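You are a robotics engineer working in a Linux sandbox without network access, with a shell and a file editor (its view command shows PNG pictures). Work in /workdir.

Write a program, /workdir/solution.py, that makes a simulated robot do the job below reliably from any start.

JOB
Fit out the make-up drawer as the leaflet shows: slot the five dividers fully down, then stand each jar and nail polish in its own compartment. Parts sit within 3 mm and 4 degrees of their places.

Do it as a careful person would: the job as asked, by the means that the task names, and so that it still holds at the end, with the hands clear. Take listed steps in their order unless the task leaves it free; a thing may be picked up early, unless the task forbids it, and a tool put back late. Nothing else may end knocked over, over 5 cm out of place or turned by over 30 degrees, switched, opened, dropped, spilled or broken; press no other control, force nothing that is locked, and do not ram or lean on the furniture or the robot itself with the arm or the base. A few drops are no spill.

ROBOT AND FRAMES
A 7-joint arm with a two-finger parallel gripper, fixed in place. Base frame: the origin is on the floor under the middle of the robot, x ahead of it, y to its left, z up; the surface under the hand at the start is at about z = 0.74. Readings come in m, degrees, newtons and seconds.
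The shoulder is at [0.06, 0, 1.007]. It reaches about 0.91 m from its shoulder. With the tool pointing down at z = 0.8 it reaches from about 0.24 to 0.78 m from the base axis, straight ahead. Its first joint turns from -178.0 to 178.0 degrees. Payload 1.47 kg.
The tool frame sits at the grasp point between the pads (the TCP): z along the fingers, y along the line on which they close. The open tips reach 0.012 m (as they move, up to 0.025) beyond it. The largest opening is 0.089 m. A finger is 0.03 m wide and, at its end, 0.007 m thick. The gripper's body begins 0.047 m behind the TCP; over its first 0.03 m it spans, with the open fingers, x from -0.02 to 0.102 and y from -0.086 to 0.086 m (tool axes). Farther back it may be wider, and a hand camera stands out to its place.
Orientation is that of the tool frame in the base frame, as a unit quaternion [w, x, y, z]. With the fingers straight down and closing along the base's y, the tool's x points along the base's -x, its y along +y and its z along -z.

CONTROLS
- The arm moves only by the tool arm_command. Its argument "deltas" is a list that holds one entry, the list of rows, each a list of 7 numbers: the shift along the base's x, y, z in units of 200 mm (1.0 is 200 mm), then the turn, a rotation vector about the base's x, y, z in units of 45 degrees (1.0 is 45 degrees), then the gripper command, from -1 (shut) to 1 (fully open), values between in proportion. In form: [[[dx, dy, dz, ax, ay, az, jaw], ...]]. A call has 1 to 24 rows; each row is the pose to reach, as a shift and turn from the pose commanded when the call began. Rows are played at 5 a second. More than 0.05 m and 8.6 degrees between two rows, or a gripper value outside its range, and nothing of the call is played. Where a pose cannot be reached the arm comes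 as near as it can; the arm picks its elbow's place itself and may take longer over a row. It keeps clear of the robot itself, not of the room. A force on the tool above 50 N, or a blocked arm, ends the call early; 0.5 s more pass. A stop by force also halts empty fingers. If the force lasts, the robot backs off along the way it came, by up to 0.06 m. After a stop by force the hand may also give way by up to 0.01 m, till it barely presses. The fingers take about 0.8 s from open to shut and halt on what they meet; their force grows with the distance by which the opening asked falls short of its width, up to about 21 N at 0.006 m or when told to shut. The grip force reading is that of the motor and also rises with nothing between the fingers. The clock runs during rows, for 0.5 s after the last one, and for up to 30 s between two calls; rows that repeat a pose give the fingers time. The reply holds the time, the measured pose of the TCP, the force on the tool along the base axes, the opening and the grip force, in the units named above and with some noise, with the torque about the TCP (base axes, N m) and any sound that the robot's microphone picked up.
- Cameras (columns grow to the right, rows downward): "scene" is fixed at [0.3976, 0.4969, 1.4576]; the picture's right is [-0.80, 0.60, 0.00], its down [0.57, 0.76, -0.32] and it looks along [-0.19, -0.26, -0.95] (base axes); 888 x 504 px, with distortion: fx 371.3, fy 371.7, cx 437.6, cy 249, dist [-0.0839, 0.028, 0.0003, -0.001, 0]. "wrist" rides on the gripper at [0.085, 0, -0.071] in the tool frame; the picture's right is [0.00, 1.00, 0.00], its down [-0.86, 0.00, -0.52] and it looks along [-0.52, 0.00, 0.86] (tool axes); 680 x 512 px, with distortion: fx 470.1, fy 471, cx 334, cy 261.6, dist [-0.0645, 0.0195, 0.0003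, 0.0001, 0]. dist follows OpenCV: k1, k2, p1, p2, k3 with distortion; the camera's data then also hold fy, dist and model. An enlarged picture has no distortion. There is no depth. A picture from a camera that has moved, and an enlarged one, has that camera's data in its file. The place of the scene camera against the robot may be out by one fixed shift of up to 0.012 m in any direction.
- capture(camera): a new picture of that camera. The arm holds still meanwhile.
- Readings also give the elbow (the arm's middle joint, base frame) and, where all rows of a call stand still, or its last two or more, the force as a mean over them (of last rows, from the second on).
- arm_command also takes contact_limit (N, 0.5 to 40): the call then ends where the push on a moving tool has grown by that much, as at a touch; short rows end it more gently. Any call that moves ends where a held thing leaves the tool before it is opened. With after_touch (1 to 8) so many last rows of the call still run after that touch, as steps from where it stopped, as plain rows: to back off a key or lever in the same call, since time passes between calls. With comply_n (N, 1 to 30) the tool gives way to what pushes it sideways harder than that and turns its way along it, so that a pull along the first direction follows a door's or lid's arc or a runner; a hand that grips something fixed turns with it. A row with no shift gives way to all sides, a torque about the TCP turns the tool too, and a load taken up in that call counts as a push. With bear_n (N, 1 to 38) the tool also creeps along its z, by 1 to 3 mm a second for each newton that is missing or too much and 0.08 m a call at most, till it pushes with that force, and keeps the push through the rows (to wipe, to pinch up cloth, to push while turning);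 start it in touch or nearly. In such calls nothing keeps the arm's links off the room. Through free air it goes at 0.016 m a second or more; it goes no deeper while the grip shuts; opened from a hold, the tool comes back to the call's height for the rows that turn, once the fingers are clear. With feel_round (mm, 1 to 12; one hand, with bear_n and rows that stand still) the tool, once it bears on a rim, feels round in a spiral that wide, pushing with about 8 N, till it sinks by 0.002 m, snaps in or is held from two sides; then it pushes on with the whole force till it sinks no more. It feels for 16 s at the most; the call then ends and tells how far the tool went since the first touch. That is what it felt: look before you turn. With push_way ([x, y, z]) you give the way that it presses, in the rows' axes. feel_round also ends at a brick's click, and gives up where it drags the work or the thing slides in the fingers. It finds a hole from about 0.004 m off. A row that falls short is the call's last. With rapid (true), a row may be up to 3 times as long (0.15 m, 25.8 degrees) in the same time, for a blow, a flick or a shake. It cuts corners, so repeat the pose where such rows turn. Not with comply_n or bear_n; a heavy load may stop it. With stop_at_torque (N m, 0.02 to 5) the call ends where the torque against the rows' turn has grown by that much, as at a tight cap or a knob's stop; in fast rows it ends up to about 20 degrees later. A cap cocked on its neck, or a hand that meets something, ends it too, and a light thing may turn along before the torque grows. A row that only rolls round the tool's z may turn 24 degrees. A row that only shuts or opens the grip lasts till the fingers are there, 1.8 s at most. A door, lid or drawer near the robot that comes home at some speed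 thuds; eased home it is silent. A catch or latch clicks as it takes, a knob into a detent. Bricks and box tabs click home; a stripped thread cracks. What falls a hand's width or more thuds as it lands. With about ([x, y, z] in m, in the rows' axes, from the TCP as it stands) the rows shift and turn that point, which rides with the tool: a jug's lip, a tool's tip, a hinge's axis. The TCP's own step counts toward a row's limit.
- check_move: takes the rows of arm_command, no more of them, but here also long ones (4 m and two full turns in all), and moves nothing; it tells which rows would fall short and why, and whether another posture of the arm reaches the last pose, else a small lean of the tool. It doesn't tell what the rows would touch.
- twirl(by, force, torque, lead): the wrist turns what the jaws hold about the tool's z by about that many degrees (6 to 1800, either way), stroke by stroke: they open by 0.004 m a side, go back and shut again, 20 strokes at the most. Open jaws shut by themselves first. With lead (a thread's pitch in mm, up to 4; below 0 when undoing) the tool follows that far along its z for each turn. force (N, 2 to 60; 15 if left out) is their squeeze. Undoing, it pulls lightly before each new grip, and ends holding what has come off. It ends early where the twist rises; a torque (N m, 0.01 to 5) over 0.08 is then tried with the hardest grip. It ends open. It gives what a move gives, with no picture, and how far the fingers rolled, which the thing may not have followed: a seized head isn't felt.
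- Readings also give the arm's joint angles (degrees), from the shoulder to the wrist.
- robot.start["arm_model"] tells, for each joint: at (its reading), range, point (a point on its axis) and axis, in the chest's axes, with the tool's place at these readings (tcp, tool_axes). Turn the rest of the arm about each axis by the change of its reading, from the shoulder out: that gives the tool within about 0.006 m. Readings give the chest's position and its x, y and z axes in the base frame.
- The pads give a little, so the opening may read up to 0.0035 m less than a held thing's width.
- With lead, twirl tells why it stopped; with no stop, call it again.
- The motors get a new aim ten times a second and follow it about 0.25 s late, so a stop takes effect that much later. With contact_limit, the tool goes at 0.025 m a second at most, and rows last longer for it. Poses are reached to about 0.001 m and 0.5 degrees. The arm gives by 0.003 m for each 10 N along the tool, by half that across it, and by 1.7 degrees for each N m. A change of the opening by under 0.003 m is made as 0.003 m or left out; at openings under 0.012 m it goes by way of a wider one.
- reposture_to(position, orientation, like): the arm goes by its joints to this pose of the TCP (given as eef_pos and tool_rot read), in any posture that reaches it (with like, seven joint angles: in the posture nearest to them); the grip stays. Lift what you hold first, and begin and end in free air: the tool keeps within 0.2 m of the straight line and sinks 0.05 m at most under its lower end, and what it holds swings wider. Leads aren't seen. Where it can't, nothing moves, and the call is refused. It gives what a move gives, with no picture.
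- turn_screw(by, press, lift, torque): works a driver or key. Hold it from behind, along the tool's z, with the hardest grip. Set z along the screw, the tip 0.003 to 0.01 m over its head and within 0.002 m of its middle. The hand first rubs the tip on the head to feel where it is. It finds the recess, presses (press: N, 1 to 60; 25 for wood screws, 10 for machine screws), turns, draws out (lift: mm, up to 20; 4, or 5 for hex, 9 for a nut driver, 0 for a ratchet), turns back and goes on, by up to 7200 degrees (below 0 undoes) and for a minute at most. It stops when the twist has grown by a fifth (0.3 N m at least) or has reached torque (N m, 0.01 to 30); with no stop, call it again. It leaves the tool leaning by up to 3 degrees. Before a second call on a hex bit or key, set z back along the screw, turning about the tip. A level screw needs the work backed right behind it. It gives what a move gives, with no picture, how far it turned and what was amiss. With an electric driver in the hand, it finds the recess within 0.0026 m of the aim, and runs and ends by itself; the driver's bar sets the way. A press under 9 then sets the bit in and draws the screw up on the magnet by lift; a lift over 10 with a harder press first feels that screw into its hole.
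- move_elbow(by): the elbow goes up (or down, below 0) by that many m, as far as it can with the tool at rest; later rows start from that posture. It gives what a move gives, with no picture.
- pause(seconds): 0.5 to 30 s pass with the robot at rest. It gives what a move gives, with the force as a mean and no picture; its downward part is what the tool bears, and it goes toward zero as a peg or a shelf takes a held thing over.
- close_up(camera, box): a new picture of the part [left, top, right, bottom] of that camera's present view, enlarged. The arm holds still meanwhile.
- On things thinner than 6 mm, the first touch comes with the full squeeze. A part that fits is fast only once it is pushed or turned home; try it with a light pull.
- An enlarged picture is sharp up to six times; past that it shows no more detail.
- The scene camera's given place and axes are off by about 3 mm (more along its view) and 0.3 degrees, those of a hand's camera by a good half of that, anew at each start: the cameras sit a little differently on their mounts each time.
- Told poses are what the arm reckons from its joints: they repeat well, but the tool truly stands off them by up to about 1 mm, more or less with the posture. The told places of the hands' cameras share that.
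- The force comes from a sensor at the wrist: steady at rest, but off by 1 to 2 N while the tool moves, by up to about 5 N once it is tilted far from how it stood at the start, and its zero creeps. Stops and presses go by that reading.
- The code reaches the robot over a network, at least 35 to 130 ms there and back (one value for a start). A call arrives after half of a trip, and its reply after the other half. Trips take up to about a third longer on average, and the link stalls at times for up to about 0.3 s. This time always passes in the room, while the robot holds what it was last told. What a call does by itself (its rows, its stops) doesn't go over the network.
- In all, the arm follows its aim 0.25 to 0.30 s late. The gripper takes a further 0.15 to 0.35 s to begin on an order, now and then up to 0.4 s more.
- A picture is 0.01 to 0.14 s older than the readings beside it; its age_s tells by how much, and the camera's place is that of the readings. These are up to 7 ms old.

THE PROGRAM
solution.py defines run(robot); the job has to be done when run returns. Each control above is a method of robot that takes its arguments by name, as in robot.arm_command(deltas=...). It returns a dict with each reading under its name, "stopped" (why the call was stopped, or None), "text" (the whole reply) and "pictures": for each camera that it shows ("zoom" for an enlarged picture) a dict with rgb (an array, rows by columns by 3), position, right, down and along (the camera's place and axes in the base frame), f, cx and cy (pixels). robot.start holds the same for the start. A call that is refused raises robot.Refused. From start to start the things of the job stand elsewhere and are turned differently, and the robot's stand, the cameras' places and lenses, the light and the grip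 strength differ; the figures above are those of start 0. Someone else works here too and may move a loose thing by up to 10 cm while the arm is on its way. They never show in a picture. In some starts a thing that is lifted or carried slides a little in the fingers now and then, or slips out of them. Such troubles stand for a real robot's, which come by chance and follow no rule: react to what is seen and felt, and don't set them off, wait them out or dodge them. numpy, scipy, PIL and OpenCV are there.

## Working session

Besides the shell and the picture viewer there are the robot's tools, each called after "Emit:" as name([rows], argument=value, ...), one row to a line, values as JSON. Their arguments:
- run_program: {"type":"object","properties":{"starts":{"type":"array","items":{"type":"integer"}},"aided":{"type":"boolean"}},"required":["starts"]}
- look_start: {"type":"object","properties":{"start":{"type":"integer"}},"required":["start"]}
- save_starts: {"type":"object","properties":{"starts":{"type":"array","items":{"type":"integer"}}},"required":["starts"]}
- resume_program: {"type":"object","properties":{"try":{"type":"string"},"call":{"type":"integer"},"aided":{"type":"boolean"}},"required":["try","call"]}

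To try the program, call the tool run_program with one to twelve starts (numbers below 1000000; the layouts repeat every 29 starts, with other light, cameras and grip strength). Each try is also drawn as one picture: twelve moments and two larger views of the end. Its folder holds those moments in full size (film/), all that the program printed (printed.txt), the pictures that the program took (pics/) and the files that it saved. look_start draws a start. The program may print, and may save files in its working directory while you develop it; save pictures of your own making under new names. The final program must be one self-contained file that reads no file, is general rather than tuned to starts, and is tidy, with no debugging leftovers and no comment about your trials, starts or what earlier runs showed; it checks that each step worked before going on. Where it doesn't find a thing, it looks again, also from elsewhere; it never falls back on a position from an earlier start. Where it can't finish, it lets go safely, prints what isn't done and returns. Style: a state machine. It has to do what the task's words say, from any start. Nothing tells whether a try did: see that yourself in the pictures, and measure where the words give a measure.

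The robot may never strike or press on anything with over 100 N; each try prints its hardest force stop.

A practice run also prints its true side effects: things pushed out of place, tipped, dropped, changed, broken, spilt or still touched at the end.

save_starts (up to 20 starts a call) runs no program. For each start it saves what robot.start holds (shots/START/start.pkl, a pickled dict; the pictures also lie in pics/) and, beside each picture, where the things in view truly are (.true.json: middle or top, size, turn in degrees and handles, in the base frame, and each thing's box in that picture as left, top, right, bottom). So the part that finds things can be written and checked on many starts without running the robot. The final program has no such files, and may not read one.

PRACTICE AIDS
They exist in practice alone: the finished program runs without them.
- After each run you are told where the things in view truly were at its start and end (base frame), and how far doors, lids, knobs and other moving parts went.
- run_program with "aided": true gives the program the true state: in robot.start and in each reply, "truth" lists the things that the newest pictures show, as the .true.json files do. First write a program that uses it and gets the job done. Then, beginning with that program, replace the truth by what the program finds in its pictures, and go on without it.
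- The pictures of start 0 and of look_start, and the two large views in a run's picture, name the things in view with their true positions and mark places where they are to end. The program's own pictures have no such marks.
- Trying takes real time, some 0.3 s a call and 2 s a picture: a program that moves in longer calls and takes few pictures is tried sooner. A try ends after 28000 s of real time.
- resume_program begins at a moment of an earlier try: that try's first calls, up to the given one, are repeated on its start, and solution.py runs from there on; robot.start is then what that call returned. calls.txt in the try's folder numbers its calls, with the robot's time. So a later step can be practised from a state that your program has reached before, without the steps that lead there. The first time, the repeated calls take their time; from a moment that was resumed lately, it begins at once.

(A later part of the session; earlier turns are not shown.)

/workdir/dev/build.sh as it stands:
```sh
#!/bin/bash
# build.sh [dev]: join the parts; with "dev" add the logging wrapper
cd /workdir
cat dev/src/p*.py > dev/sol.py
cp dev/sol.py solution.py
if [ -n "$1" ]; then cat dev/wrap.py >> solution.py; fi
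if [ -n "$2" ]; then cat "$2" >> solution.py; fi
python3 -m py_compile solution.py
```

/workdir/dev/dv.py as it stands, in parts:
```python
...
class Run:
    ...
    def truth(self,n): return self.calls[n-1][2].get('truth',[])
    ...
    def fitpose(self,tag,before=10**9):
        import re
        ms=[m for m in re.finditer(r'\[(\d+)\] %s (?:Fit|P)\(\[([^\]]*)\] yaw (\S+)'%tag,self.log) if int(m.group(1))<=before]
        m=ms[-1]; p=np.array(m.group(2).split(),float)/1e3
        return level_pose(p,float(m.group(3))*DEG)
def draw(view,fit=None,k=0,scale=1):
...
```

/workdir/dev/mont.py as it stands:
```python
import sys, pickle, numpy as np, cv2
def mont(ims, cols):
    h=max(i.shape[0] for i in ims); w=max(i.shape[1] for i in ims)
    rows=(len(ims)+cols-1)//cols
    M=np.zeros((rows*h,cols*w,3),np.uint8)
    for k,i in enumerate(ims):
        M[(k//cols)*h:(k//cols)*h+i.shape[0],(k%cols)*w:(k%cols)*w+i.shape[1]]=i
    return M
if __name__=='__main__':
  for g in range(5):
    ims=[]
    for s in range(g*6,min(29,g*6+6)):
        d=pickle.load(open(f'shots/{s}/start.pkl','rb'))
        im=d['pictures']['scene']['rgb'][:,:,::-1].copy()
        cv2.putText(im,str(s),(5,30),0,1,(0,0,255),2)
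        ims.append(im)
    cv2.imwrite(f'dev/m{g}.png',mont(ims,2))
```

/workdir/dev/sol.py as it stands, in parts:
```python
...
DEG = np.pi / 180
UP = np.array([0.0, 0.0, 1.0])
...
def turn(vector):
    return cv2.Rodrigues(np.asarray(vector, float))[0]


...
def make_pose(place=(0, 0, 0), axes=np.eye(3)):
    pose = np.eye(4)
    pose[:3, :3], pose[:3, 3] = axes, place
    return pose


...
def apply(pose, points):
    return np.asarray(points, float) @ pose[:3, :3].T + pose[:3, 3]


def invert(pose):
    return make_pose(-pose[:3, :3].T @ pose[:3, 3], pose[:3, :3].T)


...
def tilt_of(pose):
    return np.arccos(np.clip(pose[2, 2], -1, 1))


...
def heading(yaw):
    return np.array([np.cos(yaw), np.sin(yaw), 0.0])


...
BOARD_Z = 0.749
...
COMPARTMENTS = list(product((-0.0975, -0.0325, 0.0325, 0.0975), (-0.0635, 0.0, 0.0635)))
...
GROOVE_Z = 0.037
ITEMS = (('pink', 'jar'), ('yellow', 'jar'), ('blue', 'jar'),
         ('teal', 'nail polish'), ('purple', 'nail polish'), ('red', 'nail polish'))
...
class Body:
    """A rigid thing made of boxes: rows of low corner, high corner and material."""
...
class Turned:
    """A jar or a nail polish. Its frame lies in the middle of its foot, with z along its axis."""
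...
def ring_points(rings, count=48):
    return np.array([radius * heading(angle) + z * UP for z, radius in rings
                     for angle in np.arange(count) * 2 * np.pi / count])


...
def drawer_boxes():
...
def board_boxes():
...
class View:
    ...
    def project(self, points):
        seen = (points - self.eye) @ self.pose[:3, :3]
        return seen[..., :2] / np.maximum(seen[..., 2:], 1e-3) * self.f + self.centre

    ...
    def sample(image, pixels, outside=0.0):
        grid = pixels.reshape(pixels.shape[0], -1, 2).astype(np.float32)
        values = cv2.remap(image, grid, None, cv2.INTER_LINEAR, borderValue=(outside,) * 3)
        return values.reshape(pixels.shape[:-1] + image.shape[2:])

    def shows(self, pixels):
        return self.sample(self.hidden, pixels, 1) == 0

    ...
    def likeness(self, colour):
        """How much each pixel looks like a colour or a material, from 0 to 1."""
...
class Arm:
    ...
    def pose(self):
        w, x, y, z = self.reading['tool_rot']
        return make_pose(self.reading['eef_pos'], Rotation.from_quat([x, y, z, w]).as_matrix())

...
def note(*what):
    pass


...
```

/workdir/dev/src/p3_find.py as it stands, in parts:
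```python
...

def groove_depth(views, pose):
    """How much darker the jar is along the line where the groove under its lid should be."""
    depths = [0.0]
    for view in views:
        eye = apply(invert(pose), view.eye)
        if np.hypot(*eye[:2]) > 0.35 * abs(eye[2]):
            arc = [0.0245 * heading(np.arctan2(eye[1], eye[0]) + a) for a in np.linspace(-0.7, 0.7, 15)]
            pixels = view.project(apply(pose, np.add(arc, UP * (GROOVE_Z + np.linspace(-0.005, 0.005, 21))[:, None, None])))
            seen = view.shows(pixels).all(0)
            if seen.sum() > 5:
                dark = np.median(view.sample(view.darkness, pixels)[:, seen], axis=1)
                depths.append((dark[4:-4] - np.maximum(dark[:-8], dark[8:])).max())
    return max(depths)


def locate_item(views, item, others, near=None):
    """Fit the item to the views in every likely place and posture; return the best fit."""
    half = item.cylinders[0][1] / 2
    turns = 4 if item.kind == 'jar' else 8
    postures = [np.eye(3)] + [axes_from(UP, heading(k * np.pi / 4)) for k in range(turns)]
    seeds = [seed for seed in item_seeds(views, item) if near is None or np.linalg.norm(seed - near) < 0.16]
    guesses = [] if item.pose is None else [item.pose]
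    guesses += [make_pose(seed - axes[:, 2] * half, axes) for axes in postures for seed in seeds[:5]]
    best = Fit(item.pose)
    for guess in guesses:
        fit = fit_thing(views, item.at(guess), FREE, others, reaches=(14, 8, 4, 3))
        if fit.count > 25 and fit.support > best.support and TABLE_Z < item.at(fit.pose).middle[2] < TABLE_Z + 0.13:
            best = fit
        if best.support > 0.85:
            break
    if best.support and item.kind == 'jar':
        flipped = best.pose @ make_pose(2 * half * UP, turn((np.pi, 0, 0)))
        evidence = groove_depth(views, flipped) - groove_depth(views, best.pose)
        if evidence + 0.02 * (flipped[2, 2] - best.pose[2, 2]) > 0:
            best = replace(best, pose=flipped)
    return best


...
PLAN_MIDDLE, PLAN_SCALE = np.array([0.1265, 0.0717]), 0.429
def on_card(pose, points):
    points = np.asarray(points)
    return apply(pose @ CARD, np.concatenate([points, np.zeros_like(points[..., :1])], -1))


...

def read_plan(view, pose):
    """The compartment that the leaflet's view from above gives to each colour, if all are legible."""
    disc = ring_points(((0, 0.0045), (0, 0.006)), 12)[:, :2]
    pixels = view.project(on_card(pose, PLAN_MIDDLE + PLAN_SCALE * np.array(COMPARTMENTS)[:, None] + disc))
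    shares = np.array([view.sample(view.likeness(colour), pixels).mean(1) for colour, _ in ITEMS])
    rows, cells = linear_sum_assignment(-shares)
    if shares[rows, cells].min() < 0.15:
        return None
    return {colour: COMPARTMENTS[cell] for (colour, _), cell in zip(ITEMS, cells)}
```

View /workdir/dev/m0.png

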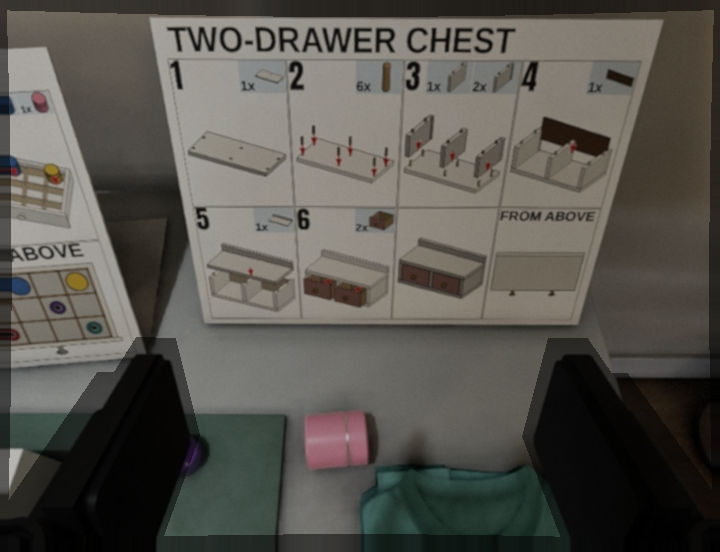

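```bash
cd /workdir; python3 - <<'E'
s=open('dev/src/p3_find.py').read()
a=s.index('def groove_depth'); b=s.index('def locate_item')
s=s[:a]+'''def groove_contrast(views, pose):
    """How much a jar stands out along the line where the groove under its lid should be."""
    contrasts = [0.0]
    for view in views:
        eye = apply(invert(pose), view.eye)
        arc = [0.0245 * heading(np.arctan2(eye[1], eye[0]) + angle) for angle in np.linspace(-0.8, 0.8, 17)]
        heights = GROOVE_Z + np.linspace(-0.005, 0.005, 21)
        pixels = view.project(apply(pose, np.add(arc, UP * heights[:, None, None])))
        seen = view.shows(pixels).all(0)
        if np.hypot(*eye[:2]) > 0.35 * abs(eye[2]) and seen.sum() > 5:
            shade = np.log(view.sample(view.rgb, pixels)[:, seen] + 12)
            before, after = shade[4:-4] - shade[:-8], shade[4:-4] - shade[8:]
            line = np.where(before * after > 0, np.minimum(abs(before), abs(after)), 0).max(2)
            contrasts.append(np.median(line, axis=1).max())
    return max(contrasts)


'''+s[b:]
s=s.replace('groove_depth','groove_contrast')
a=s.index('def read_plan')
s=s[:a]+'''def read_plan(view, pose):
    """The compartment that the leaflet's view from above gives to each colour, if all are legible."""
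    disc = ring_points(tuple((0, radius) for radius in (0.003, 0.005, 0.007, 0.009)), 16)[:, :2]
    pixels = view.project(on_card(pose, PLAN_MIDDLE + PLAN_SCALE * np.array(COMPARTMENTS)[:, None] + disc))
    shares = np.array([view.sample(view.likeness(colour), pixels).mean(1) for colour, _ in ITEMS])
    rows, cells = linear_sum_assignment(-shares)
    note('plan shares', shares[rows, cells].round(2), cells)
    if shares[rows, cells].min() < 0.1:
        return None
    return {colour: COMPARTMENTS[cell] for (colour, _), cell in zip(ITEMS, cells)}
'''
open('dev/src/p3_find.py','w').write(s)
E
dev/build.sh dev; cat > dev/a5.py <<'E'
import sys,time; sys.path.insert(0,'/workdir/dev')
from dv import *
import re
from multiprocessing import Pool
def centre(fit,k): return apply(fit.pose,UP*(.028 if k=='jar' else .0305))
def one(d):
    r=Run(d); txt=[]
    nb=int(re.search(r'\[(\d+)\] board',r.log).group(1)); D=r.fitpose('drawer',nb); D[2,3]=BOARD_Z; B=r.fitpose('board'); B[2,3]=BOARD_Z
    sc=[Body(drawer_boxes(),D),Body(board_boxes(),B)]
    T={t['name']:t for n in r.files for t in r.truth(n)}
    ns=[n for n in r.files if n<=nb]
    vs=[r.view(n) for n in ns[:4]+ns[5:6]]
    line=d[-7:]+' '
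    for c,k in ITEMS:
        t0=time.time(); f=locate_item(vs,Turned(c,k,None),sc); t=T.get(c+' '+k)
        if f.pose is None: line+='%s NONE | '%c[:3]; continue
        line+='%s %.2f/%d e%.0f t%.0f/%s %.1fs| '%(c[:3],f.support,f.count,np.linalg.norm(centre(f,k)-t['centre'])*1e3,tilt_of(f.pose)/DEG,t['tilt'],time.time()-t0)
    txt.append(line)
    for c,k in ITEMS:
        ns=[int(m.group(1)) for m in re.finditer(r'\[(\d+)\] ITEMVIEW '+c,r.log)]
        if ns:
            vs=[r.view(n) for n in ns]; f=locate_item(vs,Turned(c,k,None),sc); t=T[c+' '+k]
            txt.append('     %s %.2f/%d e%s t%.1f/%s'%(c,f.support,f.count,((centre(f,k)-t['centre'])*1e3).round(1),tilt_of(f.pose)/DEG,t['tilt'])+(' groove %.2f %.2f'%(groove_contrast(vs,f.pose),groove_contrast(vs,f.pose@make_pose(.056*UP,turn((np.pi,0,0))))) if k=='jar' else ''))
            if d.endswith('t9') or d.endswith('t28'):
                for j,v in enumerate(vs):
                    p=(v.project(centre(f,k))).astype(int); im=draw(v,f,scale=2); im=cv2.copyMakeBorder(im,200,200,200,200,0)
                    cv2.imwrite('/tmp/iv_%s_%s_%d.png'%(d[-2:],c,j),im[2*p[1]+200-150:2*p[1]+200+150,2*p[0]+200-130:2*p[0]+200+130])
    return '\n'.join(txt)
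with Pool(2) as p: print('\n'.join(p.map(one,sorted(glob.glob('runs/012_*')))))
cv2.imwrite('dev/m0.png',mont([cv2.imread('/tmp/iv_%s_%s_%d.png'%(s,c,j)) for s,j in (('t9',0),('t9',1),('28',0)) for c,k in ITEMS],6))
E
python3 dev/a5.py
```

```text
_start0 pin 0.96/75 e2 t1/0 0.2s| yel 0.95/41 e1 t3/0 0.1s| blu 0.84/109 e1 t3/0 0.7s| tea 0.78/145 e1 t2/0 1.0s| pur 0.49/68 e3 t85/90 0.8s| red 0.64/94 e35 t168/0 0.9s| 
start12 pin 0.85/28 e14 t59/18 0.3s| yel 1.00/60 e8 t51/90 0.1s| blu 0.93/56 e16 t98/90 0.4s| tea 0.95/178 e1 t1/0 0.1s| pur 0.72/87 e32 t165/0 0.9s| red 0.65/113 e1 t4/0 1.5s| 
start16 pin 1.00/68 e5 t1/0 0.1s| yel 0.84/118 e1 t1/0 0.5s| blu 0.39/28 e18 t130/0 0.1s| tea 0.93/180 e1 t2/0 0.1s| pur 0.65/62 e2 t16/0 0.7s| red 0.56/89 e1 t7/0 0.7s| 
start18 pin 1.00/75 e3 t1/0 0.1s| yel 0.88/106 e3 t2/0 0.1s| blu 0.91/68 e4 t2/0 0.1s| tea 0.66/57 e3 t8/0 0.9s| pur 0.46/63 e4 t85/90 0.8s| red 0.64/108 e3 t4/0 0.9s| 
start20 pin 0.90/87 e2 t14/20 0.1s| yel 1.00/60 e18 t16/19 0.1s| blu 0.66/42 e23 t27/0 0.3s| tea 0.45/87 e2 t95/90 1.4s| pur 0.54/77 e2 t9/0 0.9s| red 0.69/125 e2 t1/0 0.9s| 
start23 pin 0.96/115 e1 t1/0 0.1s| yel 0.94/72 e2 t3/0 0.2s| blu 0.95/61 e2 t3/0 0.1s| tea 0.84/119 e1 t4/0 1.2s| pur 0.70/146 e2 t4/0 0.9s| red 0.45/60 e4 t83/90 0.9s| 
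start28 pin 0.98/43 e4 t2/0 0.1s| yel 0.97/58 e18 t89/90 0.3s| blu 0.88/110 e2 t5/0 0.1s| tea 0.78/97 e1 t3/0 0.9s| pur 0.46/90 e1 t19/0 1.7s| red 0.65/119 e2 t5/0 1.0s| 
     pink 0.83/100 e[-1.  -0.7 -0.3] t1.5/0 groove 0.84 0.01
     yellow 0.87/104 e[0.3 0.4 0.7] t88.7/90 groove 0.63 0.01
     blue 0.93/112 e[-0.1 -0.2 -0.7] t0.3/0 groove 1.28 0.01
     teal 0.59/89 e[-0.7 -0.6 -0.4] t1.4/0
     purple 0.56/83 e[-0.2 -0.1 -1.6] t2.5/0
     red 0.61/92 e[-0.1 -0.1 -1.6] t3.1/0
_start3 pin 0.94/76 e3 t0/0 0.1s| yel 1.00/73 e1 t21/20 0.1s| blu 0.93/64 e3 t2/0 0.1s| tea 0.72/38 e46 t148/0 1.0s| pur 0.47/72 e1 t86/90 1.0s| red 0.80/150 e3 t1/0 1.8s| 
_start5 pin 1.00/69 e3 t1/0 0.1s| yel 0.88/86 e2 t2/0 0.1s| blu NONE | tea 0.80/165 e1 t3/0 1.0s| pur 0.66/119 e4 t1/0 0.8s| red 0.58/138 e4 t1/0 1.9s| 
_start7 pin 0.93/96 e2 t1/0 0.1s| yel 1.00/78 e3 t1/0 0.1s| blu 0.94/95 e2 t2/0 0.1s| tea 0.68/110 e3 t2/0 1.1s| pur 0.53/100 e2 t18/0 1.7s| red 0.74/136 e2 t1/0 1.6s| 
     pink 0.88/106 e[ 0.7 -0.9  0. ] t0.8/0 groove 1.21 0.00
     yellow 0.85/102 e[ 1.1 -1.1 -0.1] t0.5/0 groove 0.94 0.01
     blue 0.80/96 e[ 0.5 -0.6 -0.3] t2.0/0 groove 0.84 0.02
     teal 0.66/98 e[ 1.  -0.1 -1.2] t1.1/0
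     purple 0.59/89 e[ 1.  -1.  -1.9] t3.8/0
     red 0.56/84 e[ 0.6 -0.8 -1. ] t2.7/0
_start8 pin 0.94/84 e1 t1/0 0.1s| yel 1.00/60 e11 t15/18 0.1s| blu 0.84/125 e1 t1/0 0.4s| tea 0.76/156 e3 t2/0 0.8s| pur 0.43/90 e2 t10/0 1.8s| red 0.72/114 e2 t4/0 0.8s| 
_start9 pin 0.95/57 e8 t56/90 0.1s| yel 0.84/65 e2 t3/0 0.5s| blu NONE | tea 0.84/164 e1 t3/0 1.2s| pur 0.68/107 e1 t9/0 0.8s| red 0.59/109 e2 t3/0 0.9s| 
     pink 0.88/106 e[-0.2  0.5  2. ] t89.4/90 groove 0.24 0.01
     yellow 0.85/102 e[ 0.2 -0.6 -0.2] t1.3/0 groove 0.45 0.01
     blue 0.77/92 e[-0.1 -0.2 -1.6] t17.7/18 groove 0.24 0.02
     teal 0.62/93 e[ 0.5 -1.1 -2. ] t1.2/0
     purple 0.56/84 e[-0.2 -0.2 -2.7] t2.3/0
     red 0.50/74 e[ 0.3 -0.9  0.1] t4.4/0
```

View /workdir/dev/m0.png

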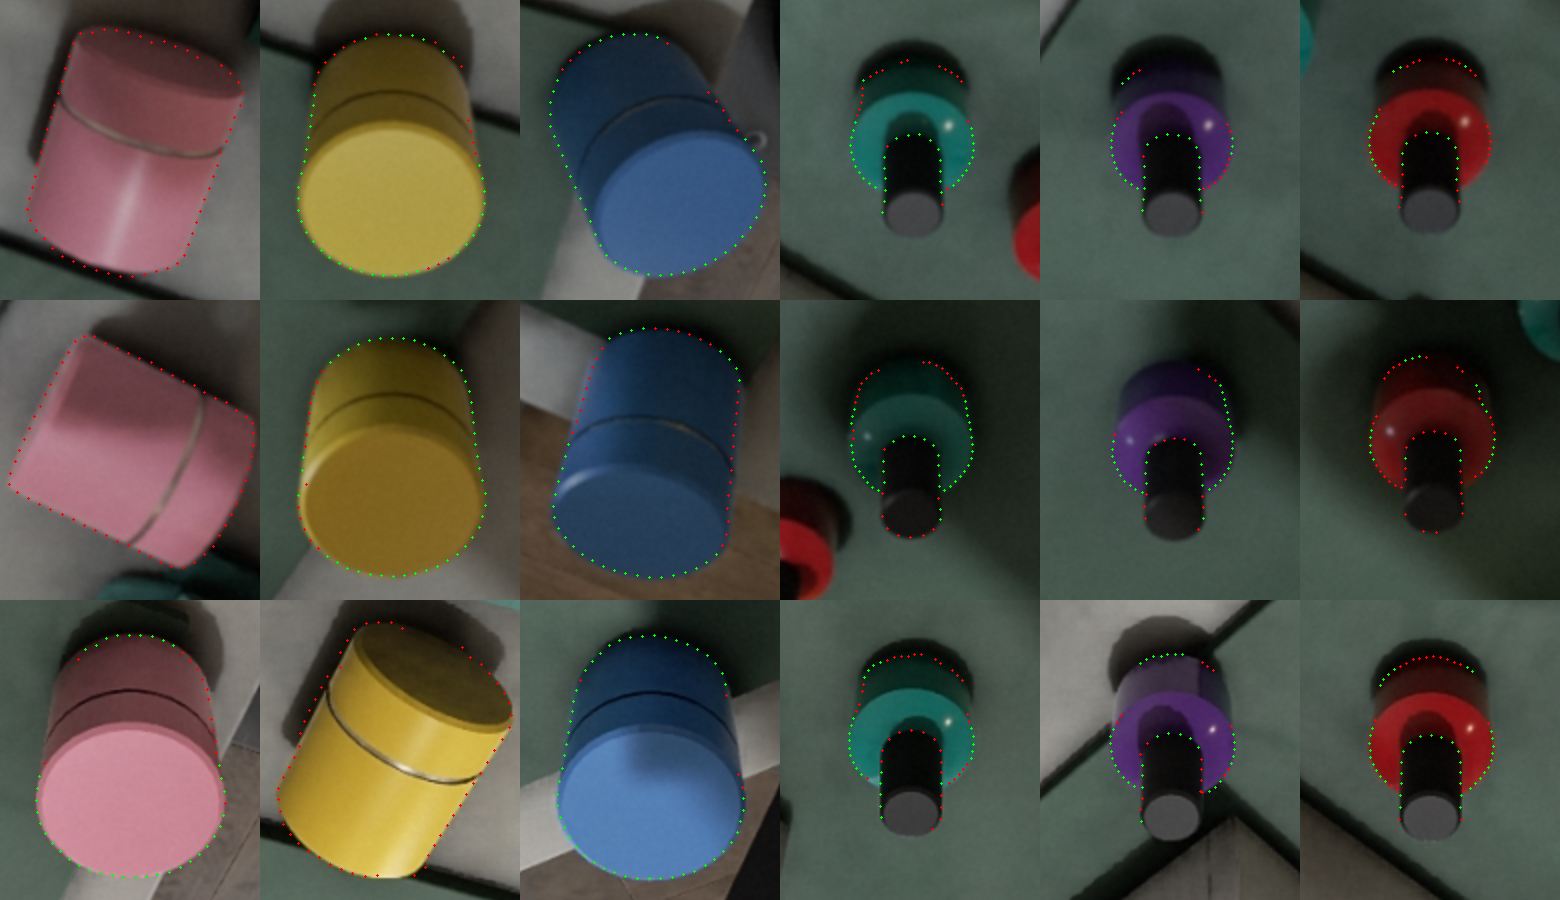

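```bash
cd /workdir; ls; ls dev dev/src; wc -l dev/src/*; cat dev/src/p1_base.py
```

```text
__pycache__
dev
pics
runs
shots
solution.py
start0
dev:
a1.py
a2.py
a3.py
a4.py
a5.py
build.sh
data.py
dv.py
kin0.py
lib0.py
m0.png
m1.png
m2.png
m3.png
m4.png
meas.py
mont.py
rect.py
sol.py
src
src_old
t1.py
t2.py
t3.py
vis0.py
wrap.py
x1.py
x2.py
xb.sh

dev/src:
p1_base.py
p2_vision.py
p3_find.py
p4_arm.py
p7_job.py
  267 dev/src/p1_base.py
  352 dev/src/p2_vision.py
  123 dev/src/p3_find.py
  264 dev/src/p4_arm.py
  263 dev/src/p7_job.py
 1269 total
"""Fit out the make-up drawer: five dividers, then the jars, then the nail polishes.

Everything is found by fitting models of the parts to pictures. The job is a state
machine (class Job); each state checks its result and names the state that follows.
Lengths are in metres, angles in radians, poses are 4 x 4 matrices in the base frame.
"""
from dataclasses import dataclass, field, replace
from functools import cached_property, lru_cache
from itertools import combinations, product

import cv2
import numpy as np
from scipy.optimize import least_squares, linear_sum_assignment
from scipy.spatial.transform import Rotation

DEG = np.pi / 180
UP = np.array([0.0, 0.0, 1.0])


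# ---------------------------------------------------------------- geometry

def unit(v):
    v = np.asarray(v, float)
    return v / np.maximum(np.linalg.norm(v, axis=-1, keepdims=True), 1e-12)


def wrap(angle):
    return (angle + np.pi) % (2 * np.pi) - np.pi


def turn(vector):
    return cv2.Rodrigues(np.asarray(vector, float))[0]


def turn_vector(matrix):
    return Rotation.from_matrix(matrix).as_rotvec()


def make_pose(place=(0, 0, 0), axes=np.eye(3)):
    pose = np.eye(4)
    pose[:3, :3], pose[:3, 3] = axes, place
    return pose


def level_pose(place, yaw):
    return make_pose(place, turn(UP * yaw))


def axes_from(x, z):
    """Axes with the given z, and with x as near as it can be to the given one."""
    z = unit(z)
    x = unit(x - z * (np.asarray(x) @ z))
    return np.column_stack([x, np.cross(z, x), z])


def apply(pose, points):
    return np.asarray(points, float) @ pose[:3, :3].T + pose[:3, 3]


def invert(pose):
    return make_pose(-pose[:3, :3].T @ pose[:3, 3], pose[:3, :3].T)


def nudge(pose, change):
    """The pose shifted by change[:3] and turned by change[3:], in its own axes."""
    return pose @ make_pose(change[:3], turn(change[3:]))


def shifted(pose, shift):
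    return make_pose(pose[:3, 3] + shift, pose[:3, :3])


def yaw_of(pose):
    return np.arctan2(pose[1, 0], pose[0, 0])


def tilt_of(pose):
    return np.arccos(np.clip(pose[2, 2], -1, 1))


def gap(a, b):
    """Distance and angle between two poses."""
    return (np.linalg.norm(a[:3, 3] - b[:3, 3]),
            np.linalg.norm(turn_vector(a[:3, :3].T @ b[:3, :3])))


def heading(yaw):
    return np.array([np.cos(yaw), np.sin(yaw), 0.0])


# ---------------------------------------------------------------- the parts

TABLE_Z = 0.740
BOARD_Z = 0.749
BOARD_HALF = (0.350, 0.180)

# The drawer's frame: under the middle of its inside, x to the right, y to the back.
INSIDE_HALF = (0.132, 0.097)
WALL, LINER, SLOT = 0.012, 0.004, 0.005
FLOOR_TOP, LINER_TOP, WALL_TOP, FRONT_TOP = 0.006, 0.050, 0.068, 0.078
SLOTS_X = (-0.065, 0.0, 0.065)
SLOTS_Y = (-0.032, 0.032)
COMPARTMENTS = list(product((-0.0975, -0.0325, 0.0325, 0.0975), (-0.0635, 0.0, 0.0635)))

DIVIDER_LENGTH = {'long': 0.263, 'short': 0.193}
DIVIDER_HEIGHT, DIVIDER_THICK, CHAMFER = 0.040, 0.004, 0.002
RACK = (('long', -0.325), ('long', -0.291),
        ('short', -0.257), ('short', -0.223), ('short', -0.189))

# Turned things: rings (height, radius) of the coloured body, then of the black cap.
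SHAPES = {'jar': (((0.0, 0.0238), (0.001, 0.0245), (0.0545, 0.0245), (0.056, 0.023)),),
          'nail polish': (((0.0, 0.0172), (0.001, 0.018), (0.028, 0.018), (0.034, 0.008)),
                          ((0.034, 0.0077), (0.060, 0.0077), (0.061, 0.0067)))}
GROOVE_Z = 0.037
ITEMS = (('pink', 'jar'), ('yellow', 'jar'), ('blue', 'jar'),
         ('teal', 'nail polish'), ('purple', 'nail polish'), ('red', 'nail polish'))

WHITE, WOOD, GREEN, OTHER = range(4)


@dataclass(eq=False)
class Body:
    """A rigid thing made of boxes: rows of low corner, high corner and material."""
    boxes: np.ndarray
    pose: np.ndarray

    def at(self, pose):
        return replace(self, pose=pose)

    def hit(self, eye, rays):
        """How far each ray goes until it meets the thing, and the material there."""
        origin, local = apply(invert(self.pose), eye), rays @ self.pose[:3, :3]
        inverse = 1 / np.where(abs(local) < 1e-9, 1e-9, local)[:, None]
        a, b = (self.boxes[:, :3] - origin) * inverse, (self.boxes[:, 3:6] - origin) * inverse
        enter, leave = np.minimum(a, b).max(2), np.maximum(a, b).min(2)
        enter[(enter > leave) | (enter < 0)] = np.inf
        return enter.min(1), self.boxes[enter.argmin(1), 6]

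    def distance(self, points):
        """The least distance of some points from the thing."""
        local = apply(invert(self.pose), points)
        apart = np.maximum(self.boxes[:, :3] - local.max(0), local.min(0) - self.boxes[:, 3:6]).max(1)
        boxes = self.boxes[apart <= max(0.03, apart.min())]
        beyond = np.maximum(boxes[:, :3] - local[:, None], local[:, None] - boxes[:, 3:6])
        return (np.linalg.norm(np.maximum(beyond, 0), axis=2) + np.minimum(beyond.max(2), 0)).min()

    def skin(self):
        return box_skin(self.boxes[:, :3].min(0), self.boxes[:, 3:6].max(0), 0.01)


@dataclass(eq=False)
class Turned:
    """A jar or a nail polish. Its frame lies in the middle of its foot, with z along its axis."""
    colour: str
    kind: str
    pose: np.ndarray

    def at(self, pose):
        return replace(self, pose=pose)

    @property
    def cylinders(self):
        """Low end, high end and radius of the body and of the cap."""
        return [(rings[0][0], rings[-1][0], rings[1][1]) for rings in SHAPES[self.kind]]

    @property
    def middle(self):
        return apply(self.pose, UP * self.cylinders[0][1] / 2)

    def hit(self, eye, rays):
        origin, local = apply(invert(self.pose), eye), rays @ self.pose[:3, :3] + 1e-9
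        slope = (local[:, :2] ** 2).sum(1)
        nearest = -(local[:, :2] @ origin[:2]) / slope
        distance = np.full(len(rays), np.inf)
        for low, high, radius in self.cylinders:
            square = nearest ** 2 - (origin[:2] @ origin[:2] - (radius + 0.002) ** 2) / slope
            half = np.sqrt(np.maximum(square, 0))
            ends = np.sort((np.array([[low], [high + 0.002]]) - origin[2]) / local[:, 2], axis=0)
            enter, leave = np.maximum(nearest - half, ends[0]), np.minimum(nearest + half, ends[1])
            distance = np.minimum(distance, np.where((enter < leave) & (enter > 0), enter, np.inf))
        return distance, np.full(len(rays), OTHER)

    def distance(self, points):
        x, y, z = apply(invert(self.pose), points).T
        beyond = np.array([(np.hypot(x, y) - radius, np.maximum(low - z, z - high))
                           for low, high, radius in self.cylinders])
        return (np.linalg.norm(np.maximum(beyond, 0), axis=1) + np.minimum(beyond.max(1), 0)).min()

    def skin(self):
        return np.vstack([ring_points(tuple((z, radius) for z in np.linspace(low, high, 5)), 20)
                          for low, high, radius in self.cylinders])


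@lru_cache(maxsize=None)
def ring_points(rings, count=48):
    return np.array([radius * heading(angle) + z * UP for z, radius in rings
                     for angle in np.arange(count) * 2 * np.pi / count])


def corners(low, high):
    return np.array(list(product(*zip(low, high))), float)


def box_skin(low, high, spacing):
    lines = [np.linspace(a, b, max(2, int(np.ceil((b - a) / spacing)) + 1)) for a, b in zip(low, high)]
    points = np.array(list(product(*lines)))
    return points[(np.isclose(points, low) | np.isclose(points, high)).any(1)]


def drawer_boxes():
    a, b = INSIDE_HALF
    boxes = [(-a, -b, 0, a, b, FLOOR_TOP, WHITE),
             (-a - WALL, -b, 0, -a, b + WALL, WALL_TOP, WHITE),
             (a, -b, 0, a + WALL, b + WALL, WALL_TOP, WHITE),
             (-a, b, 0, a, b + WALL, WALL_TOP, WHITE),
             (-0.152, -b - WALL, 0, 0.152, -b, FRONT_TOP, WHITE),
             (-0.013, -b - WALL - 0.025, 0.026, 0.013, -b - WALL, 0.052, OTHER)]
    for y, (x0, x1) in product((-b, b - LINER), between_slots(a, SLOTS_X)):
        boxes.append((x0, y, FLOOR_TOP, x1, y + LINER, LINER_TOP, WOOD))
    for x, (y0, y1) in product((-a, a - LINER), between_slots(b, SLOTS_Y)):
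        boxes.append((x, y0, FLOOR_TOP, x + LINER, y1, LINER_TOP, WOOD))
    return np.array(boxes)


def between_slots(half, slots):
    ends = [-half] + [s + side * SLOT / 2 for s in slots for side in (-1, 1)] + [half]
    return list(zip(ends[::2], ends[1::2]))


def divider_boxes(kind):
    """A divider about its middle; the long ones are notched from above, the short from below."""
    a, t, h = DIVIDER_LENGTH[kind] / 2, DIVIDER_THICK / 2, DIVIDER_HEIGHT / 2
    way, slots = (1, SLOTS_X) if kind == 'long' else (-1, SLOTS_Y)
    spans = [(-a + CHAMFER, a - CHAMFER, 0, -h), (-a, a, 0, -h + CHAMFER)]
    for x0, x1 in between_slots(a, slots):
        spans += [(x0, x1, 0, h - CHAMFER), (x0 + CHAMFER, x1 - CHAMFER, 0, h)]
    return np.array([(x0, -t, min(way * z0, way * z1), x1, t, max(way * z0, way * z1), WOOD)
                     for x0, x1, z0, z1 in spans])


def board_boxes():
    a, b = BOARD_HALF
    boxes = [(-a, -b, TABLE_Z - BOARD_Z, a, b, 0, GREEN)]
    for (kind, x), side in product(RACK, (-1, 1)):
        y = side * (DIVIDER_LENGTH[kind] / 2 - 0.034)
        boxes.append((x - 0.010, y - 0.010, 0, x + 0.010, y + 0.010, 0.015, OTHER))
    return np.array(boxes)


def rack_pose(x):
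    """Where a divider stands in its rack, in the board's frame."""
    return level_pose((x, 0, DIVIDER_HEIGHT / 2), np.pi / 2)


def slot_poses(kind):
    """Where the dividers of a kind belong, in the drawer's frame."""
    z = FLOOR_TOP + DIVIDER_HEIGHT / 2
    if kind == 'long':
        return [level_pose((0, y, z), 0) for y in SLOTS_Y]
    return [level_pose((x, 0, z), np.pi / 2) for x in SLOTS_X]


def placed_boxes(boxes, pose):
    """Boxes carried over by a pose that turns them by right angles."""
    a, b = apply(pose, boxes[:, :3]), apply(pose, boxes[:, 3:6])
    return np.column_stack([np.minimum(a, b), np.maximum(a, b), boxes[:, 6]])
```

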